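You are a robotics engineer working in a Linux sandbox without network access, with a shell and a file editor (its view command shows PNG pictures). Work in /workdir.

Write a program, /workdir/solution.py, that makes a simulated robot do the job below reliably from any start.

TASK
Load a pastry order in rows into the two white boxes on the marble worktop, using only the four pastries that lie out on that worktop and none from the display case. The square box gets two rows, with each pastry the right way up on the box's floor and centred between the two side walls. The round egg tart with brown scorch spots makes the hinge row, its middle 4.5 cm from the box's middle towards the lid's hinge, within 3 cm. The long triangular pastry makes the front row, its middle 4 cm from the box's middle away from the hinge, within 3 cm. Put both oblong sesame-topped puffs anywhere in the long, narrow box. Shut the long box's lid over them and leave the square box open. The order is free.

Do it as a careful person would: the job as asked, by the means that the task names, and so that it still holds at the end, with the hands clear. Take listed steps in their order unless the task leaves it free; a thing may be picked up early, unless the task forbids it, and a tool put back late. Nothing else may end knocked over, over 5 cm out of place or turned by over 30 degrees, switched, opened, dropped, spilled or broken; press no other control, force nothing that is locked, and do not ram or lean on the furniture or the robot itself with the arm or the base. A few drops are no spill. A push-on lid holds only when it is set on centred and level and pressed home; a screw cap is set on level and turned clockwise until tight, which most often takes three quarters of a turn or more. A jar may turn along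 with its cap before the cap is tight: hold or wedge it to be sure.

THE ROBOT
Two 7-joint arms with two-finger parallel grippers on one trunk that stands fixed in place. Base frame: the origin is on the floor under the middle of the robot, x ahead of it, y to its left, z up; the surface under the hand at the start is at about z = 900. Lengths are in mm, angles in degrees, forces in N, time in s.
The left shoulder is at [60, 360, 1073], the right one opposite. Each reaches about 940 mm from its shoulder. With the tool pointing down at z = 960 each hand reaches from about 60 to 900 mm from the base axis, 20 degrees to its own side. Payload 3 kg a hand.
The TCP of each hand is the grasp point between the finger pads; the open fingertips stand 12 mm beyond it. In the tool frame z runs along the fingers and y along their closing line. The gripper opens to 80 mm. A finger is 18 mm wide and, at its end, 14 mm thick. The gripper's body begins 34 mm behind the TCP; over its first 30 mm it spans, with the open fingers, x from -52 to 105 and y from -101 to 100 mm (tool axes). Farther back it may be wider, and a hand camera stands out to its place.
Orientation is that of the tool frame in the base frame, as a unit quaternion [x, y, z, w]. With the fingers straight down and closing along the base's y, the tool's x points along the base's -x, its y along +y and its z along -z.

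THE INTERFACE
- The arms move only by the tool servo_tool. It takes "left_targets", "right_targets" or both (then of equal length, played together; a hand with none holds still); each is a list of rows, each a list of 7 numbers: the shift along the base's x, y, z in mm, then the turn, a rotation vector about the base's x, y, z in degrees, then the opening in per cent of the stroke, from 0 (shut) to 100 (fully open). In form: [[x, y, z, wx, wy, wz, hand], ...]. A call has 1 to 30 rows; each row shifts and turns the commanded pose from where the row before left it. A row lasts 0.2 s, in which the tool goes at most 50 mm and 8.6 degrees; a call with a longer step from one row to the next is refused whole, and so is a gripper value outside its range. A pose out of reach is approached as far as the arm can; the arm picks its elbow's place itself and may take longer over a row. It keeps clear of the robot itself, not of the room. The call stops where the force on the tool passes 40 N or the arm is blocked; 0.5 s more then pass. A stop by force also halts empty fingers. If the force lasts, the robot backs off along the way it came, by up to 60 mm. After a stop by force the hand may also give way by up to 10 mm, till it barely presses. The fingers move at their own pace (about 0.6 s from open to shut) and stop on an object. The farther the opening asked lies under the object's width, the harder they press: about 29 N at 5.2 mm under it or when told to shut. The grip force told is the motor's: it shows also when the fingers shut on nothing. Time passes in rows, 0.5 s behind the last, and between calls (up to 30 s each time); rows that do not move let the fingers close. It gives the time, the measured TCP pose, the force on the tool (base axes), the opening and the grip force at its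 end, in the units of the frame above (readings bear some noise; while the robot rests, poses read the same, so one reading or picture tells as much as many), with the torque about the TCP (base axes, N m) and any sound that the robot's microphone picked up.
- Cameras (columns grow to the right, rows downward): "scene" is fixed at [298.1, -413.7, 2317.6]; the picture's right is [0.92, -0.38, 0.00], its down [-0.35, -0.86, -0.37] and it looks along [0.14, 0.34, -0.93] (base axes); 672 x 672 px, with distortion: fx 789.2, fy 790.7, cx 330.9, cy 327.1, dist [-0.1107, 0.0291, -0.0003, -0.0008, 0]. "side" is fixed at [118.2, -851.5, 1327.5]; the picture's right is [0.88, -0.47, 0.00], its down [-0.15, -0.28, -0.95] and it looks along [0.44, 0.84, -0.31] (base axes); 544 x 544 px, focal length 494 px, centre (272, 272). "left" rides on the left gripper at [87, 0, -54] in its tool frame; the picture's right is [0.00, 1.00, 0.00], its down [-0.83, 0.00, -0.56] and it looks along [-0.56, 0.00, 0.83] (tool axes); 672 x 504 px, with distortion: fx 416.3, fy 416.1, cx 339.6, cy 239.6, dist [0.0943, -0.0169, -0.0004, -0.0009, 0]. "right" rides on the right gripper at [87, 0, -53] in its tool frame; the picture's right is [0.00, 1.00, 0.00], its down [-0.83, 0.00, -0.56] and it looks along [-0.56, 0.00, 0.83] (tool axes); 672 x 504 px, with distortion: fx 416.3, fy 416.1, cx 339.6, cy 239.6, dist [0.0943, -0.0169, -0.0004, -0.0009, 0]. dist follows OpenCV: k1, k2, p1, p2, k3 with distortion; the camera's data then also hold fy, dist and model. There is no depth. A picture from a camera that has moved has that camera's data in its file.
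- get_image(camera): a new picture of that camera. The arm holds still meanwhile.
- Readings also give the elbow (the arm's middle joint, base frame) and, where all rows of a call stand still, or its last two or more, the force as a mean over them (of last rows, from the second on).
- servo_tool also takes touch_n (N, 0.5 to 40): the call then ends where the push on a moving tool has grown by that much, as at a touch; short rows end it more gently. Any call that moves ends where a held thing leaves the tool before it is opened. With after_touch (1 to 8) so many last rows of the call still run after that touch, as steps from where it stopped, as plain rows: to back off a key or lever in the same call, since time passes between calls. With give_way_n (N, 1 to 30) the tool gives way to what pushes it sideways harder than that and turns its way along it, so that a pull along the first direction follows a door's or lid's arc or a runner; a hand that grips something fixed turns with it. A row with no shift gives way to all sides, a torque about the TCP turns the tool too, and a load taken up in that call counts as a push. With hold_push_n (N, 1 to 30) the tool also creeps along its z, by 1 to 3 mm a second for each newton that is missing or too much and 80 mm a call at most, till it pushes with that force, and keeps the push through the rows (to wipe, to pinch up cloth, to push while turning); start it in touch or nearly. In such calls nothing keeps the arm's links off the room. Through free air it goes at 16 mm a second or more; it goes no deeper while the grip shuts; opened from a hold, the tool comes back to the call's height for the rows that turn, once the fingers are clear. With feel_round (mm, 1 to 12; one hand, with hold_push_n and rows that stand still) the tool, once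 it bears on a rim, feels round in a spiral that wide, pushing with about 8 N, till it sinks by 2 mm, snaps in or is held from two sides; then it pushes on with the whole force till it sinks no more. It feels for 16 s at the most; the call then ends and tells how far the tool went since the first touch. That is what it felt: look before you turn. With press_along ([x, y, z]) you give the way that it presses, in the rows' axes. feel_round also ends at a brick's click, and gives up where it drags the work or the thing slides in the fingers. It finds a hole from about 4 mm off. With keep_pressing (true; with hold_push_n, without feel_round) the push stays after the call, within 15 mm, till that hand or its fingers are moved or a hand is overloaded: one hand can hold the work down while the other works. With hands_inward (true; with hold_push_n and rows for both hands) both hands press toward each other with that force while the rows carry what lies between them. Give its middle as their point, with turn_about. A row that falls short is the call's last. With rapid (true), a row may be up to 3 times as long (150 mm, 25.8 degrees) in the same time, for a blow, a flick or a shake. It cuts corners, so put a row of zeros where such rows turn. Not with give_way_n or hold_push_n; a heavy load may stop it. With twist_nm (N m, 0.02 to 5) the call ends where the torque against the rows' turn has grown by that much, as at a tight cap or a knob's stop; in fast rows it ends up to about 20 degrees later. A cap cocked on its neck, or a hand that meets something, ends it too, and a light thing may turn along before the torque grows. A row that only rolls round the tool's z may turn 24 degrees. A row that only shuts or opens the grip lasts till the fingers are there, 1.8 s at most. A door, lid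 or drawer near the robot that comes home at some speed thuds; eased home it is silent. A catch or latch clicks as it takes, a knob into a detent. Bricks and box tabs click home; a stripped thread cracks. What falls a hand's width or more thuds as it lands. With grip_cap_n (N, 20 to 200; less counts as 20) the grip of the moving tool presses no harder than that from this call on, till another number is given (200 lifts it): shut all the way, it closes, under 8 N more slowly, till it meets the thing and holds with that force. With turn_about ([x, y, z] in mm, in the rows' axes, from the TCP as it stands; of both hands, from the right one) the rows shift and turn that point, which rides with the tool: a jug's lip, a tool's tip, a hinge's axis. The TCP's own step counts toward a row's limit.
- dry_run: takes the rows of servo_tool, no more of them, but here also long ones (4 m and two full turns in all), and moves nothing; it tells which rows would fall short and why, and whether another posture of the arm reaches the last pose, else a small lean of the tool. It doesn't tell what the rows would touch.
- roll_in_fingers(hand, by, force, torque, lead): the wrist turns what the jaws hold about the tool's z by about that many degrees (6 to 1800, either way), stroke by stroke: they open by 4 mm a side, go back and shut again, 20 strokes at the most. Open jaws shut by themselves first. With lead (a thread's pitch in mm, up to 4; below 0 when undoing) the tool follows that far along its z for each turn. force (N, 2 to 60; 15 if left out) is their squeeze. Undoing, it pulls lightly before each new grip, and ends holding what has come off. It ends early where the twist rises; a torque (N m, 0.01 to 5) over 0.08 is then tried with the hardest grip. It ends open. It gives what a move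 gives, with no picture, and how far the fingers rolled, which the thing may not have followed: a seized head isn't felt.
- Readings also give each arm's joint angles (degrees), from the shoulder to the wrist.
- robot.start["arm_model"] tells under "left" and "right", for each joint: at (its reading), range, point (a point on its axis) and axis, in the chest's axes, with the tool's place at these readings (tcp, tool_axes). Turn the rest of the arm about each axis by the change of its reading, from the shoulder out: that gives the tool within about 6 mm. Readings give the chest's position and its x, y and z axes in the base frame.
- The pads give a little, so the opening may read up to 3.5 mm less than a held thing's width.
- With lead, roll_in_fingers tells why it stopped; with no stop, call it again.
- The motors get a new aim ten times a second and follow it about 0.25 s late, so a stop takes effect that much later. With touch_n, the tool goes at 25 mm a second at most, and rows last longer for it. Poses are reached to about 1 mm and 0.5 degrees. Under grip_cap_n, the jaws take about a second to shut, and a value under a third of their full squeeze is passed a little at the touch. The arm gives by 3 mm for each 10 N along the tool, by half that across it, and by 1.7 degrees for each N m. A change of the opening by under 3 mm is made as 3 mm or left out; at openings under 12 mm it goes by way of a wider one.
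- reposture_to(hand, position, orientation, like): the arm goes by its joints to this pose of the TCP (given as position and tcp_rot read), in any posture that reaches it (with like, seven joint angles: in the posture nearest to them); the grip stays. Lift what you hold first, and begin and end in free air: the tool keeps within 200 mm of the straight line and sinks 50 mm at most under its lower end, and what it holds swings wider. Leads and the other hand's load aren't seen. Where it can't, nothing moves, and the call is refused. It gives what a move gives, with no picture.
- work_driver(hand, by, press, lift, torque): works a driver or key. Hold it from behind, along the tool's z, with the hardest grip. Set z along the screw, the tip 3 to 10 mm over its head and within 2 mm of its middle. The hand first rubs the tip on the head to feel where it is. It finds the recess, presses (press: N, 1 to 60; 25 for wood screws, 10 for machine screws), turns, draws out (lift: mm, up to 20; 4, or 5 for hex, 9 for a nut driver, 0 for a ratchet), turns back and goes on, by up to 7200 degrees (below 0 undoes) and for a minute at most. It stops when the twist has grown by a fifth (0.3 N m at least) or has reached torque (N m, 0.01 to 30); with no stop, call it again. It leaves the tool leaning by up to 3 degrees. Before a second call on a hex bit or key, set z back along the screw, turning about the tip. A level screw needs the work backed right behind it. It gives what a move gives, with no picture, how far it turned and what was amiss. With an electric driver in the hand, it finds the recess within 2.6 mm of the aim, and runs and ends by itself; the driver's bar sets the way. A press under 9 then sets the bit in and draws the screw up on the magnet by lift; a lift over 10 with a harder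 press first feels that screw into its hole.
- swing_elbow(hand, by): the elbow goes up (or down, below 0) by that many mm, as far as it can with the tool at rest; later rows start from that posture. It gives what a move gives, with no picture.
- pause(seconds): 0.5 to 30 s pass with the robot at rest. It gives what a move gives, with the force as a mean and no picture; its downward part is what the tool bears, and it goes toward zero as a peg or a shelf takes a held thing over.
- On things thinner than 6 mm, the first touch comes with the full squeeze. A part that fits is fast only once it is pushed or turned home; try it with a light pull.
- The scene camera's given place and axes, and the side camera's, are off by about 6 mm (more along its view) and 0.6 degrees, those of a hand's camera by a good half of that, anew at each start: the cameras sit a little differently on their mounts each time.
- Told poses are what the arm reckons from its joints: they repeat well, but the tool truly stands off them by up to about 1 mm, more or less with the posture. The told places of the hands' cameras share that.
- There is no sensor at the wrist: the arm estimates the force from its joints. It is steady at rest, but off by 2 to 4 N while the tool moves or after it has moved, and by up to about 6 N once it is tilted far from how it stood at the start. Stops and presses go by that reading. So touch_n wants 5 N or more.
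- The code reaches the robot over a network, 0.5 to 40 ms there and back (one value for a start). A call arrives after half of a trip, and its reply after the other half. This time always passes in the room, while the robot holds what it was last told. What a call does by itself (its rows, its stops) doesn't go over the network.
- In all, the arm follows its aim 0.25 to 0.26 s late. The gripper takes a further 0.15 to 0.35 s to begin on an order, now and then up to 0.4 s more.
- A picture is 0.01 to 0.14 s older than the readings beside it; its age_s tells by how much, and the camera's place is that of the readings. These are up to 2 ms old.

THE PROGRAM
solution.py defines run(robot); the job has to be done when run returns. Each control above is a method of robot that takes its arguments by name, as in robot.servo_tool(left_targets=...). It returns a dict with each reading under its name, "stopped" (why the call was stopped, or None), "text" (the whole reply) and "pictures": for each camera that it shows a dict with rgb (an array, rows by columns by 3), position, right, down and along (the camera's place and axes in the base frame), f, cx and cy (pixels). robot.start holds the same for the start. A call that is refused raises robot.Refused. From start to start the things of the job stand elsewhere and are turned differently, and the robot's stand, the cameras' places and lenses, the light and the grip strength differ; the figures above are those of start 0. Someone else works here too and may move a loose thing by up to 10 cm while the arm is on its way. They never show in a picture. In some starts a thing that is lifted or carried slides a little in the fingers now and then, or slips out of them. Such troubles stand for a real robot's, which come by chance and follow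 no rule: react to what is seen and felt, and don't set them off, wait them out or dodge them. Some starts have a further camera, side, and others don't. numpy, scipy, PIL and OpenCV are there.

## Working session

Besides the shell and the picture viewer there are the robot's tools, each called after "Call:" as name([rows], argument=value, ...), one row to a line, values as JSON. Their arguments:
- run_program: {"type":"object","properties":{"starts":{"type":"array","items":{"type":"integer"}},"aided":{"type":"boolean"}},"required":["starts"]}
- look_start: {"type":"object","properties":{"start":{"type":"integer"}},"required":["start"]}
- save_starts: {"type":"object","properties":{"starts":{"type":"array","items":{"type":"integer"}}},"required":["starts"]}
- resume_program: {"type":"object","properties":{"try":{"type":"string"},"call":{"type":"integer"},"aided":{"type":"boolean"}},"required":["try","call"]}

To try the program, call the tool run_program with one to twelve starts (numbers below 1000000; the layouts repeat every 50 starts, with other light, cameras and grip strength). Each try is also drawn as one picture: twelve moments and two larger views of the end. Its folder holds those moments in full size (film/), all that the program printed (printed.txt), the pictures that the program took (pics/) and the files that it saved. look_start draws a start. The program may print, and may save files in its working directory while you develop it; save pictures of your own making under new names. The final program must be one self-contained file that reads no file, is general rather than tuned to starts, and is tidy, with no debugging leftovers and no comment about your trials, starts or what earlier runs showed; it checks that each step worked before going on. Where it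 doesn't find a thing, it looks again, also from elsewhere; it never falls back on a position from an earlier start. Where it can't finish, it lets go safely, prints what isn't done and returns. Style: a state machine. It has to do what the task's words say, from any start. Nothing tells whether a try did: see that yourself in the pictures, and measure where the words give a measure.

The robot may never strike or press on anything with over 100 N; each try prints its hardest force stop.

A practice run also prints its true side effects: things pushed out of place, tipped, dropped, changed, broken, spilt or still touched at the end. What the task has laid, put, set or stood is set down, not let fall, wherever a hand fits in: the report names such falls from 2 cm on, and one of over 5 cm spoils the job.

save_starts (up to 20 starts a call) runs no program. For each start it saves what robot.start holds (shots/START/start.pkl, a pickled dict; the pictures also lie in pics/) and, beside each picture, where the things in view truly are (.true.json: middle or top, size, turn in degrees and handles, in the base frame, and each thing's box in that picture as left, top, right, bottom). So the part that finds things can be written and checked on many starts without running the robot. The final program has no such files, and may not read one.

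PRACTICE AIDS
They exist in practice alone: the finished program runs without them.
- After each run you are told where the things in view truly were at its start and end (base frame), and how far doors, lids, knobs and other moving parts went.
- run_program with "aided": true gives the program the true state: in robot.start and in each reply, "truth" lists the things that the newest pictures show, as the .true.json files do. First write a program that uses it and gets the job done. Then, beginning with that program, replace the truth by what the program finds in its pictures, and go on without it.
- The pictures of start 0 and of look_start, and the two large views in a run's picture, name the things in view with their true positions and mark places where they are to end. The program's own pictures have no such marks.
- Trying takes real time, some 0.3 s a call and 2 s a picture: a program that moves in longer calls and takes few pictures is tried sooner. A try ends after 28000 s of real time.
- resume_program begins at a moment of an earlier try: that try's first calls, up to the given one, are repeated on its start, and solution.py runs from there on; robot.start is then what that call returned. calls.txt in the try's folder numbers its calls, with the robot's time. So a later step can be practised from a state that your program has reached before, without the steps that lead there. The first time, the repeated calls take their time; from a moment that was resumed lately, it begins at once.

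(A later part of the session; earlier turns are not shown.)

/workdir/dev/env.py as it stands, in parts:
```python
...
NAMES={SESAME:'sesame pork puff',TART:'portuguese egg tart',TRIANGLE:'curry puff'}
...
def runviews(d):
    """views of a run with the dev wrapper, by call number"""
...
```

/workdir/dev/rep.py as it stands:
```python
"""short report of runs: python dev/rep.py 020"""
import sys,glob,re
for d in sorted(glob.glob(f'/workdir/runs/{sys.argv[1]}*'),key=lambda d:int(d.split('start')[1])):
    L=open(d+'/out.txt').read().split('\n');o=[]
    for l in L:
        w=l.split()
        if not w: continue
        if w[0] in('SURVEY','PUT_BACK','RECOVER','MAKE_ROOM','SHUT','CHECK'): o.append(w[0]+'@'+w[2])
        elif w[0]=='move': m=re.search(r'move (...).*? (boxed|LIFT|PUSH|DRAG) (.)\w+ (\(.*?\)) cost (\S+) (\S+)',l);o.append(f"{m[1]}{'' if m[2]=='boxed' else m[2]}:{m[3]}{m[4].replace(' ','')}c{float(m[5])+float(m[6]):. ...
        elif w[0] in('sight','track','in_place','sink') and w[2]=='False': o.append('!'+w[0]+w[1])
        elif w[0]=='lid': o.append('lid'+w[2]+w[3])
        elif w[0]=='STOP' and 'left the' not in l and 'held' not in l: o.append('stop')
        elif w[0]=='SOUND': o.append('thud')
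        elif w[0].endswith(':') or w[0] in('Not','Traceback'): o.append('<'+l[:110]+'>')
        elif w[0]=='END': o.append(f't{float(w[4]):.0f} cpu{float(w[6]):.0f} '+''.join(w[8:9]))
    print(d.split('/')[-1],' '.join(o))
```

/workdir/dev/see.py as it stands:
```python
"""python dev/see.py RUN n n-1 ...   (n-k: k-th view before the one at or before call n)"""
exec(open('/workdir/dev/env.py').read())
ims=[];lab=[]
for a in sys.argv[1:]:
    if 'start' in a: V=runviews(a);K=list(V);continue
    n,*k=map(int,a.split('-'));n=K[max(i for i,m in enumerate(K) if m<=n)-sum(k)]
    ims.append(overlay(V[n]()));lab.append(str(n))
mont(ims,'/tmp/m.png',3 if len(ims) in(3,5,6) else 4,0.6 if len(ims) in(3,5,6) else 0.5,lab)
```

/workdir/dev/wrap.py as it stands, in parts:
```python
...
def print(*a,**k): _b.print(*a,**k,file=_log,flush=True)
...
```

```bash
cd /workdir && python dev/rep.py 033; dev/lg 033_start2 70 230 | cut -c1-190 | grep -v '^ *~'
```

```text
033_start2 SURVEY@0 ses:l(-13,0)c8 !track#124 PUT_BACK@124 ses:l(-18,0)c8 SHUT@214 lid0[-0.0] CHECK@261 t913 cpu47 479
 box #70 square box 0.54 [661.8 374.4 184.7] lid 115 changed [-0.1 -1.4 0. ] err [ 0.8 -0.6 -0.3] z 901 tilt 0 [115.0]
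 box #85 long box 0.55 [706.4 51.4 120. ] lid 98 changed [-1.4 0.6 0.2] err [-0.6 0.4 -0. ] z 901 tilt 0 [98.0]
 found [('egg', [665.0, 332.0, 10.0]), ('tri', [659.0, 416.0, 5.0]), ('ses', [726.0, 20.0, 29.0]), ('ses', [477.0, 233.0, 2.0])] [array([661.8, 374.4, 184.7]), array([706
CHOOSE call 85 t=682
 move sesame puff boxed left (-13, 0) cost 0.2 7.9 [477. 233.5 2.1] -> [687.9 83.5 210. ] cpu 4
APPROACH call 85 t=682
 sight #92 ses True 0.96 [480.6 227.2 3.1] err [-2.4 0.2 0.1] z 918 tilt 170 UPTURNED
 >93 l [472, 227, 989, 3, -13, 0] off 0.4 0.3 el 3 F [-0.1 1.1 0.5] gap 52.0 sq 0.1
 sight #94 ses True 0.95 [480.7 226.9 2.9] err [-2.3 -0.1 -0.1] z 918 tilt 170 UPTURNED
 >95 l [481, 227, 950, 3, -13, 0] off 0.7 0.4 el 2 F [ 0.1 -0.7 0.7] gap 52.0 sq 0.1
 sight #96 ses True 1.26 [481.1 227. 4.2] err [-1.9 0. 1.2] z 918 tilt 170 UPTURNED
 >97 l [481, 227, 950, 4, -13, 0] off 0.8 0.4 el 3 F [-0.4 -0.5 0.5] gap 52.0 sq 0.1
GRIP call 97 t=704
 >98 l [481, 227, 920, 4, -13, 0] off 0.7 0.4 el 2 F [ 0.2 -0.7 1.3] gap 52.0 sq 0.1
 truth [('sesame', [483.0, 227.0, 918.0], -177.0, 170)]
 >102 l [481, 227, 947, 4, -13, 0] off 0.9 0.4 el 3 F [1.5 0.1 0.4] gap 46.9 sq 0.0
 truth [('sesame', [483.0, 228.0, 918.0], -177.0, 170)]
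 STOP stopped in row 1 (left hand): the held thing left the tool; the commanded pose is now the
 sink #117 True 920.4 42.8 1.5
 pinch 1.86 gap 42.8
CARRY call 122 t=727
 >123 l [481, 227, 936, 4, -13, 0] off 0.9 0.3 el 2 F [ 0.6 -1.1 -1. ] gap 42.8 sq 1.2
 track #124 False 0.13 z 934 tilt 0 err [ -4.2 -0.6 -178.8] z 929 tilt 147
PUT_BACK call 124 t=729
 pinch 1.36 gap 42.8
 >129 l [481, 227, 923, 4, -13, 0] off 0.9 0.3 el 2 F [0.8 0.4 0.9] gap 42.8 sq 1.1
RELEASE call 129 t=735
 >132 l [481, 227, 953, 4, -13, 0] off 1.4 0.3 el 3 F [-0.2 -0.3 -1.1] gap 51.7 sq 0.0
 >133 l [472, 226, 992, 4, -13, 0] off 1.2 0.3 el 5 F [ 0.7 0.2 -0.7] gap 51.7 sq 0.2
LOCATE call 133 t=740
 sight #138 ses True 0.91 [482.2 227.7 2.5] err [-1.8 -0.3 -0.5] z 918 tilt 170 UPTURNED
CHOOSE call 138 t=745
 move sesame puff boxed left (-18, 0) cost 0.2 7.9 [482.2 227.7 2.5] -> [687.9 83.5 210. ] cpu 4
APPROACH call 138 t=745
 sight #143 ses True 1.00 [482.7 227.7 2.7] err [-1.3 -0.3 -0.3] z 918 tilt 170 UPTURNED
 >144 l [483, 228, 950, 3, -18, 0] off 0.5 0.5 el 1 F [ 0.7 0.2 -0.3] gap 51.7 sq 0.0
 sight #145 ses True 1.37 [483.3 228.3 5. ] err [-0.7 0.3 2. ] z 918 tilt 170 UPTURNED
 >146 l [483, 228, 950, 5, -18, 0] off 0.9 0.4 el 2 F [-0.1 0.5 -0.9] gap 51.7 sq 0.1
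GRIP call 146 t=756
 >147 l [483, 228, 920, 5, -18, 0] off 0.7 0.4 el 2 F [-1.4 -0.4 -0.1] gap 51.7 sq 0.1
 truth [('sesame', [484.0, 228.0, 918.0], -177.0, 170)]
 >151 l [483, 228, 947, 5, -18, 0] off 0.5 0.4 el 2 F [-0.2 -2.2 -0.9] gap 46.9 sq 0.1
 truth [('sesame', [485.0, 229.0, 918.0], -176.0, 170)]
 STOP stopped in row 1 (left hand): the held thing left the tool; the commanded pose is now the
 sink #167 True 919.5 41.5 2.4
 pinch 2.56 gap 41.5
CARRY call 172 t=778
 >173 l [483, 228, 936, 5, -18, 0] off 0.9 0.4 el 3 F [-0.3 -0.4 -1.2] gap 41.5 sq 2.1
 track #174 True 0.97 z 934 tilt 0 err [ -1.3 -1. -177.9] z 934 tilt 171
 >175 l [471, 227, 988, 5, -18, 0] off 0.8 0.4 el 2 F [ 1.3 -0.1 -1.3] gap 41.5 sq 2.8
 track #176 True 0.95 z 987 tilt 0 err [ -0.8 0.2 -176.9] z 987 tilt 171
 track #179 True 0.87 z 995 tilt 0 err [ -1.3 0.8 -177.3] z 995 tilt 170
 track #182 True 0.76 z 1003 tilt 0 err [ -0. 1.7 -177.9] z 1003 tilt 170
 track #185 True 0.78 z 1098 tilt 1 err [ 1.4 2.1 -178.5] z 1098 tilt 170
 track #188 True 0.80 z 1099 tilt 1 err [ 1.4 2. -178.8] z 1099 tilt 170
 track #191 True 0.83 z 1098 tilt 1 err [ 0.3 2.5 -179. ] z 1099 tilt 170
 track #194 True 0.83 z 1083 tilt 1 err [ 0.9 1.9 -178.7] z 1084 tilt 170
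 track #197 True 0.71 z 1004 tilt 1 err [ -1.1 2.2 -179.1] z 1004 tilt 171
SET_DOWN call 199 t=806
 track #200 True 0.83 z 1013 tilt 1 err [ 1.7 1.5 -177.4] z 1013 tilt 170
 in_place #200 True 0.57 [ 0.2 -0.4 -0.1] err [-0.4 0. -0.2] z 901 tilt 0
 >201 l [689, 84, 1014, -151, -18, 0] off 0.8 0.1 el 1 F [ 1.7 0.1 -0.2] gap 41.5 sq 2.7
 >202 l [689, 84, 960, -151, -18, 0] off 0.5 0.1 el 0 F [ 1.1 -0.5 1. ] gap 41.5 sq 2.7
 track #203 True 0.88 z 960 tilt 1 err [ 0.8 2.7 -179. ] z 959 tilt 170
 >204 l [689, 83, 960, -150, -18, 0] off 0.7 0.4 el 0 F [ 1.3 -1. 0.7] gap 41.5 sq 2.6
 >205 l [689, 83, 930, -150, -18, 0] off 0.6 0.4 el 1 F [ 0.4 -1.3 0.4] gap 41.5 sq 2.6
RELEASE call 205 t=813
 >208 l [689, 83, 960, -150, -18, 0] off 0.9 0.4 el 1 F [ 1.7 -0.3 0.3] gap 52.4 sq 0.0
 >209 l [689, 83, 1015, -150, -18, 0] off 0.9 0.4 el 1 F [-0.3 0.6 -1.2] gap 52.4 sq 0.0
LOCATE call 209 t=818
 in_place #214 True 0.63 [0. 0.4 0.3] err [-0.4 0.4 0.1] z 901 tilt 0
 sight #214 ses True 0.76 [690.3 84.5 209.6] err [ 1.3 2.5 -0.4] z 922 tilt 170 UPTURNED
CHOOSE call 214 t=823
SHUT call 214 t=823
 box #229 long box 0.51 [706.4 51.6 120. ] lid 98 changed [-0.2 0.2 -0.1] err [-0.6 0.6 0. ] z 901 tilt 0 [98.0]
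 open #229 98
```

```bash
cd /workdir && dev/mk ''
```

```text
undefined {'col', 'trouble', 'tocsr'} unused set() long []
built
```

Call:
run_program(starts=[35,1,3,5,6,7,11,12], aided=true)

```text
start 35: the program ran to its end; ended at 576 s after 440 calls; force stops 0; side effects: none; picture: runs/034_start35/film.png
truly, at the start (base frame, mm): portuguese egg tart middle [608.0, 396.0, 915.0], turned -112.0 degrees; four-tart box top [677.0, 133.0, 901.0], turned 120.0 degrees; curry puff middle [507.0, 472.0, 918.0], turned -90.0 degrees; sesame pork puff middle [483.0, -125.0, 919.0], turned -19.0 degrees; long puff box top [718.0, -122.0, 901.0], turned 131.0 degrees; sesame pork puff middle [488.0, -228.0, 919.0], turned 142.0 degrees; long puff box lid middle [674.0, -159.0, 1008.0], turned to 98.0 degrees (shut 0.0, open 115.0); four-tart box lid middle [564.0, 67.0, 1038.0], turned to 115.0 degrees (shut 0.0, open 115.0); four-tart box middle [677.0, 133.0, 925.0], turned 120.0 degrees; tongs middle [655.0, -375.0, 915.0], turned 0.0 degrees; long puff box middle [718.0, -122.0, 926.0], turned 131.0 degrees
truly, at the end (base frame, mm): portuguese egg tart middle [640.0, 109.0, 919.0], turned 147.0 degrees; four-tart box top [677.0, 133.0, 901.0], turned 120.0 degrees; curry puff middle [709.0, 149.0, 922.0], turned -60.0 degrees; sesame pork puff middle [691.0, -94.0, 923.0], turned 38.0 degrees; sesame pork puff middle [744.0, -150.0, 923.0], turned -141.0 degrees; long puff box lid middle [722.0, -118.0, 952.0], turned to -0.0 degrees (shut 0.0, open 115.0)
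truly, parts that move: long puff box lid turns from 0 (shut) to 115 (open) degrees: 98 at the start, -0 to 98 on the way, -0 at the end; four-tart box lid turns from 0 (shut) to 115 (open) degrees: 115 at the start, 115 to 115 on the way, 115 at the end

start 1: the program ran to its end; ended at 644 s after 507 calls; force stops 0; side effects: none; picture: runs/034_start1/film.png
truly, at the start (base frame, mm): portuguese egg tart middle [656.0, 402.0, 915.0], turned -17.0 degrees; four-tart box top [580.0, 166.0, 901.0], turned 53.0 degrees; curry puff middle [542.0, 428.0, 918.0], turned -89.0 degrees; sesame pork puff middle [436.0, -43.0, 919.0], turned 50.0 degrees; sesame pork puff middle [423.0, -236.0, 919.0], turned -42.0 degrees; long puff box lid middle [584.0, -176.0, 1008.0], turned to 98.0 degrees (shut 0.0, open 115.0); four-tart box lid middle [476.0, 245.0, 1038.0], turned to 115.0 degrees (shut 0.0, open 115.0); four-tart box middle [580.0, 166.0, 925.0], turned 53.0 degrees; long puff box middle [640.0, -162.0, 926.0], turned 104.0 degrees; tongs middle [579.0, -360.0, 915.0], turned 1.0 degrees
truly, at the end (base frame, mm): portuguese egg tart middle [546.0, 191.0, 919.0], turned -123.0 degrees; four-tart box top [580.0, 166.0, 901.0], turned 53.0 degrees; curry puff middle [612.0, 141.0, 922.0], turned -127.0 degrees; sesame pork puff middle [651.0, -198.0, 923.0], turned -166.0 degrees; sesame pork puff middle [632.0, -128.0, 923.0], turned -167.0 degrees; long puff box lid middle [646.0, -161.0, 952.0], turned to -0.0 degrees (shut 0.0, open 115.0)
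truly, parts that move: long puff box lid turns from 0 (shut) to 115 (open) degrees: 98 at the start, -0 to 98 on the way, -0 at the end; four-tart box lid turns from 0 (shut) to 115 (open) degrees: 115 at the start, 115 to 115 on the way, 115 at the end

start 3: the program ran to its end; ended at 556 s after 428 calls; force stops 0; side effects: none; picture: runs/034_start3/film.png
truly, at the start (base frame, mm): portuguese egg tart middle [711.0, 570.0, 915.0], turned -173.0 degrees; four-tart box top [691.0, 407.0, 901.0], turned -90.0 degrees; curry puff middle [538.0, 551.0, 918.0], turned -89.0 degrees; sesame pork puff middle [469.0, 2.0, 919.0], turned 56.0 degrees; sesame pork puff middle [610.0, -232.0, 919.0], turned -5.0 degrees; long puff box lid middle [660.0, -61.0, 1008.0], turned to 98.0 degrees (shut 0.0, open 115.0); long puff box middle [715.0, -79.0, 926.0], turned 72.0 degrees; tongs middle [694.0, -376.0, 915.0], turned 1.0 degrees; four-tart box middle [691.0, 407.0, 925.0], turned -90.0 degrees
truly, at the end (base frame, mm): portuguese egg tart middle [736.0, 405.0, 919.0], turned -59.0 degrees; four-tart box top [691.0, 407.0, 901.0], turned -90.0 degrees; curry puff middle [654.0, 401.0, 922.0], turned -90.0 degrees; sesame pork puff middle [727.0, -46.0, 923.0], turned 163.0 degrees; sesame pork puff middle [705.0, -116.0, 923.0], turned 160.0 degrees; long puff box lid middle [720.0, -81.0, 952.0], turned to -0.0 degrees (shut 0.0, open 115.0)
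truly, parts that move: long puff box lid turns from 0 (shut) to 115 (open) degrees: 98 at the start, -0 to 98 on the way, -0 at the end; four-tart box lid turns from 0 (shut) to 115 (open) degrees: 115 at the start, 115 to 115 on the way, 115 at the end

start 5: the program ran to its end; ended at 543 s after 435 calls; force stops 0; side effects: none; picture: runs/034_start5/film.png
truly, at the start (base frame, mm): portuguese egg tart middle [740.0, 377.0, 915.0], turned -92.0 degrees; four-tart box top [598.0, 235.0, 901.0], turned 76.0 degrees; curry puff middle [593.0, 563.0, 918.0], turned -97.0 degrees; sesame pork puff middle [523.0, -211.0, 919.0], turned 124.0 degrees; long puff box top [629.0, 14.0, 901.0], turned -176.0 degrees; sesame pork puff middle [634.0, -249.0, 919.0], turned -47.0 degrees; long puff box lid middle [633.0, -43.0, 1008.0], turned to 98.0 degrees (shut 0.0, open 115.0); four-tart box lid middle [471.0, 266.0, 1038.0], turned to 115.0 degrees (shut 0.0, open 115.0); four-tart box middle [598.0, 235.0, 925.0], turned 76.0 degrees; long puff box middle [629.0, 14.0, 926.0], turned -176.0 degrees; tongs middle [541.0, -348.0, 915.0], turned -7.0 degrees
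truly, at the end (base frame, mm): portuguese egg tart middle [555.0, 244.0, 919.0], turned 165.0 degrees; four-tart box top [598.0, 235.0, 901.0], turned 76.0 degrees; curry puff middle [637.0, 225.0, 922.0], turned -104.0 degrees; sesame pork puff middle [593.0, 10.0, 923.0], turned 94.0 degrees; long puff box top [629.0, 14.0, 901.0], turned -176.0 degrees; sesame pork puff middle [666.0, 19.0, 923.0], turned -88.0 degrees; long puff box lid middle [629.0, 20.0, 952.0], turned to -0.0 degrees (shut 0.0, open 115.0)
truly, parts that move: long puff box lid turns from 0 (shut) to 115 (open) degrees: 98 at the start, -0 to 98 on the way, -0 at the end; four-tart box lid turns from 0 (shut) to 115 (open) degrees: 115 at the start, 115 to 115 on the way, 115 at the end

start 6: the program ran to its end; ended at 1034 s after 857 calls; force stops 0; side effects: none; picture: runs/034_start6/film.png
truly, at the start (base frame, mm): portuguese egg tart middle [648.0, 611.0, 915.0], turned 147.0 degrees; four-tart box top [611.0, 399.0, 901.0], turned -87.0 degrees; curry puff middle [533.0, 590.0, 918.0], turned -87.0 degrees; sesame pork puff middle [532.0, 207.0, 919.0], turned -104.0 degrees; long puff box top [685.0, -93.0, 901.0], turned -20.0 degrees; sesame pork puff middle [552.0, -344.0, 919.0], turned -105.0 degrees; long puff box lid middle [705.0, -39.0, 1008.0], turned to 98.0 degrees (shut 0.0, open 115.0); four-tart box lid middle [741.0, 406.0, 1038.0], turned to 115.0 degrees (shut 0.0, open 115.0); long puff box middle [685.0, -93.0, 926.0], turned -20.0 degrees; tongs middle [649.0, -246.0, 915.0], turned 3.0 degrees; four-tart box middle [611.0, 399.0, 925.0], turned -87.0 degrees
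truly, at the end (base frame, mm): portuguese egg tart middle [655.0, 401.0, 919.0], turned 92.0 degrees; four-tart box top [611.0, 399.0, 901.0], turned -87.0 degrees; curry puff middle [574.0, 393.0, 922.0], turned -83.0 degrees; sesame pork puff middle [578.0, 73.0, 919.0], turned 89.0 degrees; sesame pork puff middle [653.0, -79.0, 923.0], turned -112.0 degrees; long puff box lid middle [705.0, -39.0, 1008.0], turned to 98.0 degrees (shut 0.0, open 115.0)
truly, parts that move: long puff box lid turns from 0 (shut) to 115 (open) degrees: 98 at the start, 98 to 98 on the way, 98 at the end; four-tart box lid turns from 0 (shut) to 115 (open) degrees: 115 at the start, 115 to 115 on the way, 115 at the end

start 7: the program ran to its end; ended at 692 s after 564 calls; force stops 0; side effects: none; picture: runs/034_start7/film.png
truly, at the start (base frame, mm): portuguese egg tart middle [676.0, 324.0, 915.0], turned 170.0 degrees; four-tart box top [666.0, 105.0, 901.0], turned -113.0 degrees; curry puff middle [483.0, 436.0, 918.0], turned -92.0 degrees; sesame pork puff middle [462.0, -9.0, 919.0], turned -158.0 degrees; long puff box top [671.0, -258.0, 901.0], turned -92.0 degrees; sesame pork puff middle [546.0, -386.0, 919.0], turned 85.0 degrees; long puff box lid middle [729.0, -260.0, 1008.0], turned to 98.0 degrees (shut 0.0, open 115.0); four-tart box middle [666.0, 105.0, 925.0], turned -113.0 degrees; four-tart box lid middle [786.0, 55.0, 1038.0], turned to 115.0 degrees (shut 0.0, open 115.0); long puff box middle [671.0, -258.0, 926.0], turned -92.0 degrees; tongs middle [619.0, -482.0, 915.0], turned -2.0 degrees
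truly, at the end (base frame, mm): portuguese egg tart middle [708.0, 88.0, 919.0], turned -149.0 degrees; four-tart box top [666.0, 105.0, 901.0], turned -113.0 degrees; curry puff middle [631.0, 116.0, 922.0], turned -113.0 degrees; sesame pork puff middle [672.0, -294.0, 923.0], turned 178.0 degrees; sesame pork puff middle [671.0, -221.0, 923.0], turned -3.0 degrees; long puff box lid middle [666.0, -258.0, 952.0], turned to -0.0 degrees (shut 0.0, open 115.0)
truly, parts that move: long puff box lid turns from 0 (shut) to 115 (open) degrees: 98 at the start, -0 to 98 on the way, -0 at the end; four-tart box lid turns from 0 (shut) to 115 (open) degrees: 115 at the start, 115 to 115 on the way, 115 at the end

start 11: the program ran to its end; ended at 611 s after 487 calls; force stops 0; side effects: none; picture: runs/034_start11/film.png
truly, at the start (base frame, mm): portuguese egg tart middle [657.0, 243.0, 915.0], turned 12.0 degrees; four-tart box top [568.0, 18.0, 901.0], turned -97.0 degrees; curry puff middle [465.0, 323.0, 918.0], turned -97.0 degrees; sesame pork puff middle [410.0, -244.0, 919.0], turned 119.0 degrees; long puff box top [559.0, -384.0, 901.0], turned -97.0 degrees; sesame pork puff middle [352.0, -399.0, 919.0], turned 176.0 degrees; long puff box lid middle [616.0, -391.0, 1008.0], turned to 98.0 degrees (shut 0.0, open 115.0); four-tart box lid middle [698.0, 2.0, 1038.0], turned to 115.0 degrees (shut 0.0, open 115.0); four-tart box middle [568.0, 18.0, 925.0], turned -97.0 degrees; long puff box middle [559.0, -384.0, 926.0], turned -97.0 degrees; tongs middle [487.0, -603.0, 915.0], turned -7.0 degrees
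truly, at the end (base frame, mm): portuguese egg tart middle [613.0, 14.0, 919.0], turned 70.0 degrees; four-tart box top [568.0, 17.0, 901.0], turned -97.0 degrees; curry puff middle [531.0, 18.0, 922.0], turned -94.0 degrees; sesame pork puff middle [554.0, -422.0, 923.0], turned -7.0 degrees; long puff box top [559.0, -384.0, 901.0], turned -97.0 degrees; sesame pork puff middle [562.0, -348.0, 923.0], turned -8.0 degrees; long puff box lid middle [554.0, -384.0, 952.0], turned to -0.0 degrees (shut 0.0, open 115.0)
truly, parts that move: long puff box lid turns from 0 (shut) to 115 (open) degrees: 98 at the start, -0 to 98 on the way, -0 at the end; four-tart box lid turns from 0 (shut) to 115 (open) degrees: 115 at the start, 115 to 115 on the way, 115 at the end

start 12: the program ran to its end; ended at 692 s after 559 calls; force stops 0; side effects: curry puff tipped; picture: runs/034_start12/film.png
truly, at the start (base frame, mm): portuguese egg tart middle [711.0, 519.0, 915.0], turned 149.0 degrees; four-tart box top [600.0, 154.0, 901.0], turned 92.0 degrees; curry puff middle [517.0, 401.0, 918.0], turned -91.0 degrees; sesame pork puff middle [492.0, -27.0, 919.0], turned -76.0 degrees; sesame pork puff middle [463.0, -183.0, 919.0], turned -6.0 degrees; long puff box lid middle [606.0, -168.0, 1008.0], turned to 98.0 degrees (shut 0.0, open 115.0); four-tart box lid middle [469.0, 149.0, 1038.0], turned to 115.0 degrees (shut 0.0, open 115.0); long puff box middle [638.0, -216.0, 926.0], turned 34.0 degrees; tongs middle [597.0, -373.0, 915.0], turned -1.0 degrees; four-tart box middle [600.0, 154.0, 925.0], turned 92.0 degrees
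truly, at the end (base frame, mm): portuguese egg tart middle [554.0, 153.0, 919.0], turned -46.0 degrees; four-tart box top [600.0, 154.0, 901.0], turned 92.0 degrees; curry puff middle [527.0, 370.0, 919.0], turned -99.0 degrees; sesame pork puff middle [669.0, -192.0, 923.0], turned -55.0 degrees; sesame pork puff middle [608.0, -237.0, 923.0], turned 123.0 degrees; long puff box lid middle [641.0, -219.0, 952.0], turned to -0.0 degrees (shut 0.0, open 115.0)
truly, parts that move: long puff box lid turns from 0 (shut) to 115 (open) degrees: 98 at the start, -0 to 98 on the way, -0 at the end; four-tart box lid turns from 0 (shut) to 115 (open) degrees: 115 at the start, 115 to 115 on the way, 115 at the end
```

```bash
cd /workdir; python dev/rep.py 034
```

```text
034_start1 SURVEY@0 ses:l(-13,0)c8 ses:r(-13,0)c8 SHUT@248 thud lid1[-0.0] triLIFT:l(-25,0)c5 tri:l(0,0)c5 triPUSH:l(-9,0)c6 egg:l(-13,0)c5 CHECK@489 t644 cpu99 504
034_start3 SURVEY@0 ses:r(-13,0)c8 ses:r(-18,0)c10 SHUT@229 lid1[-0.0] tri:l(0,0)c5 triPUSH:l(0,0)c0 egg:l(-5,0)c2 CHECK@411 t556 cpu63 500
034_start5 SURVEY@0 ses:l(-13,0)c8 ses:l(-13,0)c11 SHUT@233 thud lid2[-0.0] tri:l(0,0)c5 triPUSH:l(-9,0)c6 egg:l(-13,0)c5 CHECK@419 t543 cpu73 527
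034_start6 SURVEY@0 ses:r(-13,0)c8 !track#148 PUT_BACK@148 ses:r(-13,0)c8 ses:r(-18,0)c9 !track#289 PUT_BACK@289 ses:r(-13,0)c10 !track#362 PUT_BACK@362 ses:r(-13,5)c12 !track#425 PUT_BACK@425 ses:r(-13,0)c12 !track#482 PUT_BACK@482 ses:r(-9,0)c14 !track#551 PUT_BACK@551 ses:r(-13,0)c14 !track#616 PUT_BACK@616 ses:r(-13,5)c14 !track#679 PUT_BACK@679 tri:l(0,0)c5 triPUSH:l(0,0)c0 egg:l(-5,0)c2 CHECK@843 <Not done: 1 sesame puff not in its place.> <Not done: the long box's lid is not shut.> t1034 cpu109 538
034_start7 SURVEY@0 ses:r(-13,0)c8 ses:r(-13,0)c8 SHUT@224 thud lid1[-0.0] tri:l(0,0)c5 !in_place#323 PUT_BACK@324 tri:l(0,0)c7 triPUSH:r(0,0)c1 egg:l(-5,0)c2 CHECK@548 t692 cpu70 515
034_start11 SURVEY@0 ses:r(-13,0)c8 ses:r(-18,0)c8 !track#198 PUT_BACK@198 ses:r(-13,0)c9 SHUT@284 thud lid1[-0.0] tri:l(0,0)c5 triPUSH:l(0,0)c0 egg:l(-5,0)c2 CHECK@471 t612 cpu68 506
034_start12 SURVEY@0 ses:r(-13,0)c8 ses:r(-13,0)c8 SHUT@241 thud lid1[-0.0] tri:l(-5,0)c8 !track#332 PUT_BACK@332 tri:l(-13,0)c10 tri:l(-9,0)c8 tri:l(16,0)c12 tri:l(8,0)c9 tri:l(-9,0)c10 tri:l(8,0)c11 tri:l(-9,0)c12 egg:l(-18,0)c7 PUT_BACK@458 egg:l(-18,0)c9 CHECK@542 <Not done: 1 triangular pastry not in its place.> t692 cpu84 520
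034_start35 SURVEY@0 ses:r(-13,0)c9 ses:r(-18,5)c15 SHUT@234 thud lid1[-0.0] tri:l(0,5)c16 triPUSH:l(25,0)c12 egg:l(-18,0)c7 CHECK@423 t576 cpu83 504
```

```bash
cd /workdir && dev/lg 034_start6 130 690 x | grep -E 'track|pinch|move|sight.*UPT|PUT_BACK|LOCATE' | cut -c1-130 | head -120
```

```text
 pinch 1.60 gap 42.6
 track #140 True 0.93 z 935 tilt 0 err [-2. -0.4 -0.2] z 935 tilt 0
 track #142 True 0.77 z 989 tilt 2 err [-1.1 -0.1 -0.2] z 988 tilt 0
 track #145 True 0.71 z 1044 tilt 1 err [-0.2 -0.1 -0.2] z 1043 tilt 1
 track #148 False 0.42 z 1100 tilt 1 err [-1.2 0.4 0.3] z 1099 tilt 0
PUT_BACK call 148 t=226
 pinch 1.66 gap 42.6
 pinch 1.28 gap 42.6
 pinch 1.70 gap 42.6
LOCATE call 171 t=261
 move sesame puff boxed right (-13, 0) cost 0.2 7.8 [ 551.4 -345.2 75.9] -> [650.9 -81. 430.3] cpu 11
 pinch 1.96 gap 42.1
 track #212 True 0.75 z 935 tilt 0 err [-2.3 -0.6 3.3] z 935 tilt 0
 track #214 True 0.70 z 988 tilt 1 err [-3. -0.2 4.3] z 988 tilt 0
 track #217 True 0.69 z 1001 tilt 0 err [-2.4 0. 3.1] z 1001 tilt 0
 track #220 True 0.67 z 1004 tilt 0 err [-1.3 -0.6 1.7] z 1005 tilt 0
 track #223 True 0.67 z 1014 tilt 0 err [-2. 0.3 2.6] z 1014 tilt 0
 track #226 True 0.65 z 959 tilt 1 err [-2. -0.6 2.2] z 960 tilt 0
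LOCATE call 232 t=332
 move sesame puff boxed right (-18, 0) cost 0.8 7.9 [530.1 89.7 70.8] -> [ 720.8 -105.2 430.2] cpu 3
 pinch 1.52 gap 42.6
 track #281 True 0.81 z 935 tilt 0 err [-1.8 -0.6 -0.5] z 935 tilt 0
 track #283 True 0.78 z 989 tilt 1 err [-1.9 -0.3 -0.4] z 988 tilt 0
 track #286 True 0.63 z 1005 tilt 1 err [-1.8 2.6 -1.6] z 1005 tilt 1
 track #289 False 0.13 z 1100 tilt 1 err [ 0.4 2.8 -1.6] z 1100 tilt 0
PUT_BACK call 289 t=397
 pinch 1.50 gap 42.6
 pinch 1.62 gap 42.6
 pinch 1.64 gap 42.6
LOCATE call 312 t=433
 move sesame puff boxed right (-13, 0) cost 0.2 9.8 [547.9 87. -32.1] -> [ 720.8 -105.2 430.2] cpu 3
 pinch 1.74 gap 42.1
 track #351 True 0.90 z 935 tilt 0 err [-1.2 1.1 -0.7] z 936 tilt 0
 track #353 True 0.76 z 988 tilt 1 err [-1.2 0.9 -0.7] z 988 tilt 0
 track #356 True 0.82 z 988 tilt 1 err [-1.5 1.5 -1.1] z 988 tilt 0
 track #359 True 0.74 z 1005 tilt 1 err [-1.1 2.8 -0.8] z 1004 tilt 0
 track #362 False 0.29 z 1099 tilt 1 err [ 0.2 3. -0.5] z 1099 tilt 0
PUT_BACK call 362 t=484
 pinch 1.66 gap 42.1
 pinch 1.56 gap 42.1
 pinch 1.94 gap 42.1
LOCATE call 385 t=521
 move sesame puff boxed right (-13, 5) cost 0.4 11.9 [553.8 67.2 -77.9] -> [ 720.8 -105.2 430.2] cpu 3
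 pinch 1.94 gap 42.8
 track #423 True 0.87 z 935 tilt 1 err [-0.6 2.2 1.6] z 935 tilt 0
 track #425 False 0.44 z 987 tilt 1 err [-0.8 3. 1.6] z 987 tilt 0
PUT_BACK call 425 t=561
 pinch 1.82 gap 42.8
 pinch 1.84 gap 42.8
LOCATE call 439 t=577
 move sesame puff boxed right (-13, 0) cost 0.5 11.8 [554.3 67.7 -79.4] -> [ 720.8 -105.2 430.2] cpu 3
 pinch 1.90 gap 42.3
 track #477 True 0.86 z 935 tilt 0 err [-2.3 1.7 0.2] z 935 tilt 0
 track #479 True 0.50 z 989 tilt 1 err [-1.2 2.9 -1. ] z 988 tilt 0
 track #482 False 0.18 z 1100 tilt 1 err [-0.9 2.6 -1. ] z 1099 tilt 0
PUT_BACK call 482 t=620
 pinch 1.60 gap 42.3
 pinch 1.64 gap 42.3
 pinch 1.50 gap 42.3
LOCATE call 505 t=656
 move sesame puff boxed right (-9, 0) cost 0.3 13.4 [554.6 67.1 -81.9] -> [ 720.8 -105.2 430.2] cpu 3
 pinch 1.68 gap 42.6
 track #543 True 0.90 z 936 tilt 1 err [ 0.9 3.1 -0.7] z 936 tilt 0
 track #545 True 0.72 z 988 tilt 1 err [ 0.8 3.1 -0.7] z 988 tilt 0
 track #548 True 0.41 z 1100 tilt 1 err [ 0.5 2.8 -0.9] z 1099 tilt 0
 track #551 False 0.40 z 1066 tilt 1 err [ 1.7 2.1 -0.6] z 1067 tilt 0
PUT_BACK call 551 t=700
 pinch 1.60 gap 42.6
 pinch 1.54 gap 42.6
 pinch 1.82 gap 42.6
LOCATE call 573 t=733
 move sesame puff boxed right (-13, 0) cost 0.5 13.8 [552. 75.5 -91.9] -> [ 720.8 -105.2 430.2] cpu 3
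 pinch 2.10 gap 42.3
 track #611 True 0.86 z 935 tilt 0 err [-0.5 2.4 -1.5] z 935 tilt 0
 track #613 True 0.47 z 989 tilt 2 err [-0.4 3.1 -1.5] z 988 tilt 0
 track #616 False 0.34 z 1005 tilt 2 err [-0.6 3.5 -1.5] z 1004 tilt 0
PUT_BACK call 616 t=775
 pinch 1.66 gap 42.1
 pinch 1.36 gap 42.1
 pinch 1.66 gap 42.1
LOCATE call 638 t=804
 move sesame puff boxed right (-13, 5) cost 0.5 13.9 [578.2 74.3 -90.2] -> [ 720.8 -105.2 430.2] cpu 3
 pinch 1.86 gap 42.8
 track #677 True 0.91 z 934 tilt 0 err [-1.2 2.2 2.6] z 934 tilt 0
 track #679 False 0.43 z 987 tilt 0 err [-1.1 2.3 2.6] z 987 tilt 0
PUT_BACK call 679 t=844
 pinch 1.76 gap 42.8
 pinch 1.90 gap 42.8
```

```bash
cd /workdir && dev/lg 034_start12 315 362 | cut -c1-150; dev/lg 034_start12 452 480 | cut -c1-150
```

```text
 sink #319 True 913.9 66.7 4.2
 pinch 3.74 gap 66.6
CARRY call 324 t=426
 >325 l [517, 404, 930, -91, -5, 0] off 0.6 0.2 el 1 F [-0.1 -1.3 -1.3] gap 66.6 sq 3.0
 track #326 True 0.96 z 934 tilt 0 err [-2.2 0.3 0.1] z 935 tilt 0
 >327 l [517, 408, 984, -91, -5, 0] off 1.5 0.2 el 2 F [-0.6 -1.9 -0.7] gap 66.6 sq 3.2
 track #328 True 0.94 z 989 tilt 0 err [-2.6 -0.1 0.1] z 989 tilt 0
 STOP stopped (left hand): the held thing left the tool; the commanded pose is now the measured
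 ~331 l [579, 343, 984, -91, -5, 0] n 1 top 984 off 0.6 0.2 3s gap 65.0 sq 0.1
 track #332 False 0.11 z 988 tilt 0 err [ 46.1 -18.8 -4.8] z 919 tilt 167
PUT_BACK call 332 t=433
 pinch 0.04 gap 65.0
RELEASE call 336 t=438
LOCATE call 338 t=440
 ~340 l [545, 351, 1029, -60, 25, 0] n 1 top 1029 off 0.6 0.3 3s gap 77.0 sq 0.0
 sight #343 tri True 0.90 [534.7 358.6 95.4] err [ 1.7 -0.4 -178.6] z 919 tilt 167 UPTURNED
CHOOSE call 343 t=446
 move triangular pastry boxed left (-13, 0) cost 0.4 9.9 [534.7 358.6 95.4] -> [621.3 153.8 272.1] cpu 1
APPROACH call 343 t=446
 ~345 l [534, 365, 983, -85, -13, 0] n 1 top 983 off 0.3 0.3 4s gap 80.0 sq 0.0
 sight #346 tri True 0.92 [533.9 358.1 96.8] err [ 0.9 -0.9 -177.2] z 919 tilt 167 UPTURNED
 >347 l [534, 355, 944, -83, -13, 0] off 0.9 0.2 el 1 F [-0.4 -2. 1. ] gap 80.0 sq 0.1
 sight #348 tri True 0.02 [537.8 357.5 238.8] err [ 4.8 -1.5 -35.2] z 919 tilt 167 UPTURNED
 >349 l [533, 364, 983, -83, -13, 0] off 0.1 0.3 el 2 F [-0.8 -2.7 0. ] gap 80.0 sq 0.1
CHOOSE call 349 t=453
 move triangular pastry boxed left (-9, 0) cost 0.4 7.7 [537.8 357.5 238.8] -> [621.3 153.8 272.1] cpu 1
APPROACH call 349 t=453
 ~351 l [543, 365, 984, -121, -9, 0] n 1 top 984 off 0.5 0.3 4s gap 80.0 sq 0.0
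 sight #352 tri True 0.55 [536.8 358.3 92.7] err [ 3.8 -0.7 178.7] z 919 tilt 167 UPTURNED
 >353 l [543, 365, 984, -121, -9, 0] off 0.8 0.3 el 1 F [-0.9 -2. 1.3] gap 80.0 sq 0.0
CHOOSE call 353 t=458
 move triangular pastry boxed left (16, 0) cost 0.8 10.9 [536.8 358.3 92.7] -> [621.3 153.8 272.1] cpu 1
APPROACH call 353 t=458
 ~357 l [536, 366, 982, 93, 16, 0] n 3 top 983 off 0.5 0.3 9s gap 80.0 sq 0.0
 sight #358 tri True 0.61 [536.2 358.2 95.2] err [ 3.2 -0.8 -178.8] z 919 tilt 167 UPTURNED
 >359 l [537, 355, 944, 95, 16, 0] off 0.9 0.5 el 1 F [-0.8 -2.5 1. ] gap 80.0 sq 0.0
 sight #360 tri True 0.44 [536. 358.8 95.4] err [ 3. -0.2 -178.6] z 919 tilt 167 UPTURNED
 >361 l [536, 356, 944, 95, 16, 0] off 0.9 0.4 el 1 F [-0.7 -2.2 1.3] gap 80.0 sq 0.1
GRIP call 361 t=470
 >362 l [536, 356, 914, 95, 16, 0] off 0.4 0.4 el 1 F [-1.1 -1.1 4.8] gap 79.8 sq 0.0
 track #452 True 0.35 z 986 tilt 7 err [-0.1 -0.8 0. ] z 991 tilt 0
 ~454 l [616, 299, 1003, -85, -18, 0] n 1 top 1003 off 0.5 0.1 3s gap 65.4 sq 1.3
 track #455 True 0.38 z 992 tilt 7 err [-0.1 -0.9 0. ] z 996 tilt 0
 ~457 l [604, 271, 1005, -103, -18, 0] n 1 top 1005 off 0.2 0.4 2s gap 65.4 sq 1.8
 track #458 True 0.34 z 990 tilt 13 err [-0.2 -1.5 0. ] z 999 tilt 0
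PUT_BACK call 458 t=579
 pinch 1.50 gap 65.4
 ~464 l [604, 271, 1045, -103, -18, 0] n 1 top 1045 off 0.5 0.2 2s gap 65.4 sq 1.5
 pinch 1.46 gap 65.4
 ~470 l [634, 323, 1045, -103, -18, 0] n 1 top 1045 off 0.4 0.0 2s gap 65.4 sq 1.3
 pinch 1.24 gap 65.4
 >476 l [634, 323, 924, -103, -18, 0] off 1.6 0.2 el 1 F [ 0.4 -2.4 0.9] gap 65.4 sq 1.2
RELEASE call 476 t=603
 >479 l [634, 323, 954, -103, -18, 0] off 1.5 0.2 el 2 F [-1.7 -2.6 1.1] gap 77.4 sq 0.0
 >480 l [637, 335, 992, -103, -18, 0] off 2.0 0.2 el 2 F [ 0.6 -3.3 -0.9] gap 77.4 sq 0.1
LOCATE call 480 t=608
```

```bash
cd /workdir && export OMP_NUM_THREADS=1 OPENBLAS_NUM_THREADS=1 && python dev/see.py 034_start6 281-1 283 289 425-2 425 034_start12 450-1 452 458
```

```text
(no output)
```

View /tmp/m.png

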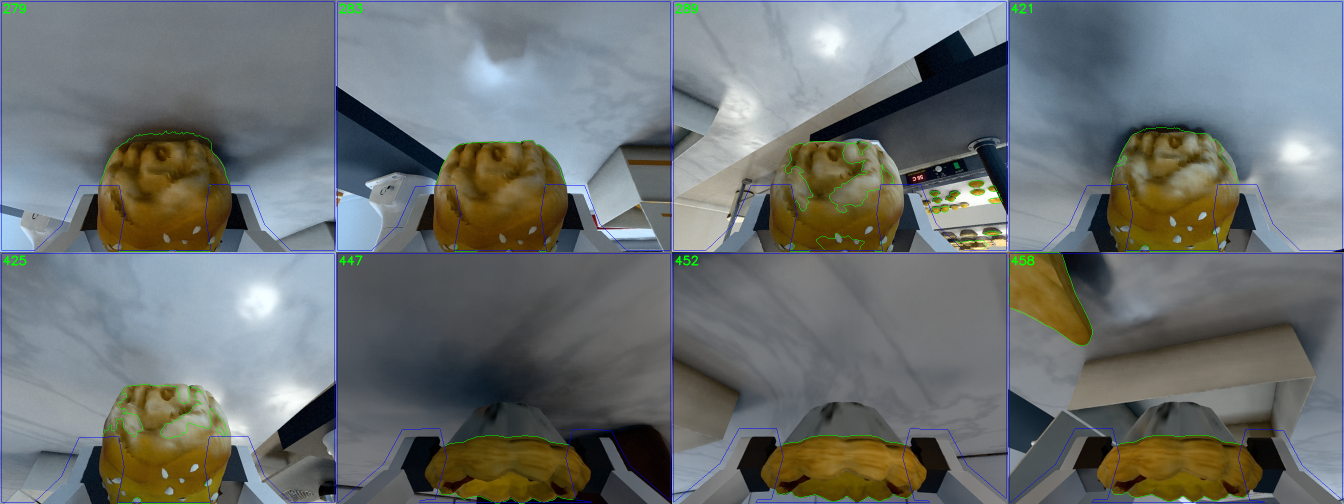

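```bash
cd /workdir && cat dev/t_track.py; dev/lg 034_start11 190 215 x | cut -c1-140; dev/lg 034_start7 318 375 x | cut -c1-140
```

```text
exec(open('/workdir/dev/t_sight.py').read().split("if __name__")[0])
R=[]
for d in sys.argv[2:]:
    s=int(d.split('start')[1])%50;L=None
    def near(v,k0=None): return min(((k,t) for k,name in NAMES.items() for t in v.truth if t['name']==name and k0 in(None,k)),key=lambda kt:math.dist(kt[1]['centre'],v.tcp),default=(None,None))
    for n,l in runviews(d).items():
        if l.tag not in('grip','carry','set_down'): continue
        v=l()
        if l.tag=='grip':
            k,t=near(v)
            try: L=Load(k,np.r_[t['centre'][:2],TABLE],t['yaw'],v);c0=(t['centre']-v.tcp)@v.axes
            except (Trouble,TypeError): L=None
        elif L:
            _,t=near(v,k);ok=L.track(v,tw(v,s)) and L.steady
            slid=norm((t['centre']-v.tcp)@v.axes-c0) if t else 999;c=v.tcp+v.axes@(L.origin+L.axes@(k.size[2]/2*UP))
            R.append((d,n,k.name[:3],bool(ok),round(slid),t.get('tilt',0) if t else 0,round(norm(c-t['centre'])) if t else 999,*np.round(getattr(L,'dbg',()),2).tolist()))
pickle.dump(R,open(sys.argv[1],'wb'))
 track #192 True 0.75 z 996 tilt 1 err [-0.2 3.9 1.8] z 996 tilt 0
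 track #195 True 0.80 z 999 tilt 1 err [1.3 3.9 0.6] z 999 tilt 0
 track #198 False 0.41 z 1005 tilt 1 err [3.4 2.1 0.5] z 1005 tilt 1
PUT_BACK call 198 t=278
 pinch 2.48 gap 42.2
 pinch 1.98 gap 42.2
 pinch 2.18 gap 42.2
 track #320 True 0.83 z 1003 tilt 0 err [-3.2 1.4 -0.5] z 1003 tilt 0
SET_DOWN call 322 t=422
 track #323 True 0.72 z 1010 tilt 0 err [-2.6 1.8 -0.8] z 1010 tilt 0
 in_place #323 False 0.22 [ 1.1 -1. 0.6] err [1.6 0.8 0.3] z 901 tilt 0
PUT_BACK call 324 t=423
 pinch 2.86 gap 65.9
 pinch 2.70 gap 65.9
 pinch 2.84 gap 65.9
 pinch 2.90 gap 65.9
 pinch 2.88 gap 65.9
 pinch 2.90 gap 65.9
 pinch 2.60 gap 65.9
RELEASE call 364 t=466
LOCATE call 368 t=471
```

```bash
cd /workdir && export OMP_NUM_THREADS=1 OPENBLAS_NUM_THREADS=1 && grep -n "def tw" -A8 dev/t_sight.py; cat > dev/mktracks.py <<'E'
"""collect grip sequences -> data/tracks.pkl"""
exec(open('/workdir/dev/t_sight.py').read().split("if __name__")[0])
S=[]
for d in sorted(glob.glob('/workdir/runs/0[2-9]*')):
    try: V=runviews(d)
    except Exception: continue
    if '027' in d: continue
    s=int(d.split('start')[1])%50;seq=None
    def near(v,k0=None): return min(((k,t) for k,name in NAMES.items() for t in v.truth if t['name']==name and k0 in(None,k)),key=lambda kt:math.dist(kt[1]['centre'],v.tcp),default=(None,None))
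    for n,l in V.items():
        if l.tag not in('grip','carry','set_down') or l.truth is None: continue
        if l.tag=='grip':
            k,t=near(l);seq=None
            if t: seq=dict(run=d.split('/')[-1],s=s,kind=k.name,ref=(l.l,l.f),t=t,views=[]);S.append(seq)
        elif seq: seq['views'].append((l.l,l.f,near(l,k)[1]))
S=[q for q in S if q['views']];print(len(S),sum(len(q['views']) for q in S));pickle.dump(S,open('/workdir/data/tracks.pkl','wb'))
E
python dev/mktracks.py
```

```text
3:def tw(v,s):
4-    w=Worktop()
5-    for b,n in zip(w.boxes,('four-tart box','long puff box')):
6-        T=[t for t in v.truth if t['name']==n]
7-        b.place=np.array([*T[0].get('centre',T[0].get('top'))[:2],T[0]['yaw']],float) if T else tplace(s,n)[0]
8-        b.lid=([t['now'] for t in v.truth if t['name']==n+' lid']+[b.lid])[0]
9-    return w
10-if __name__=='__main__':
11-  R={}
171 838
```

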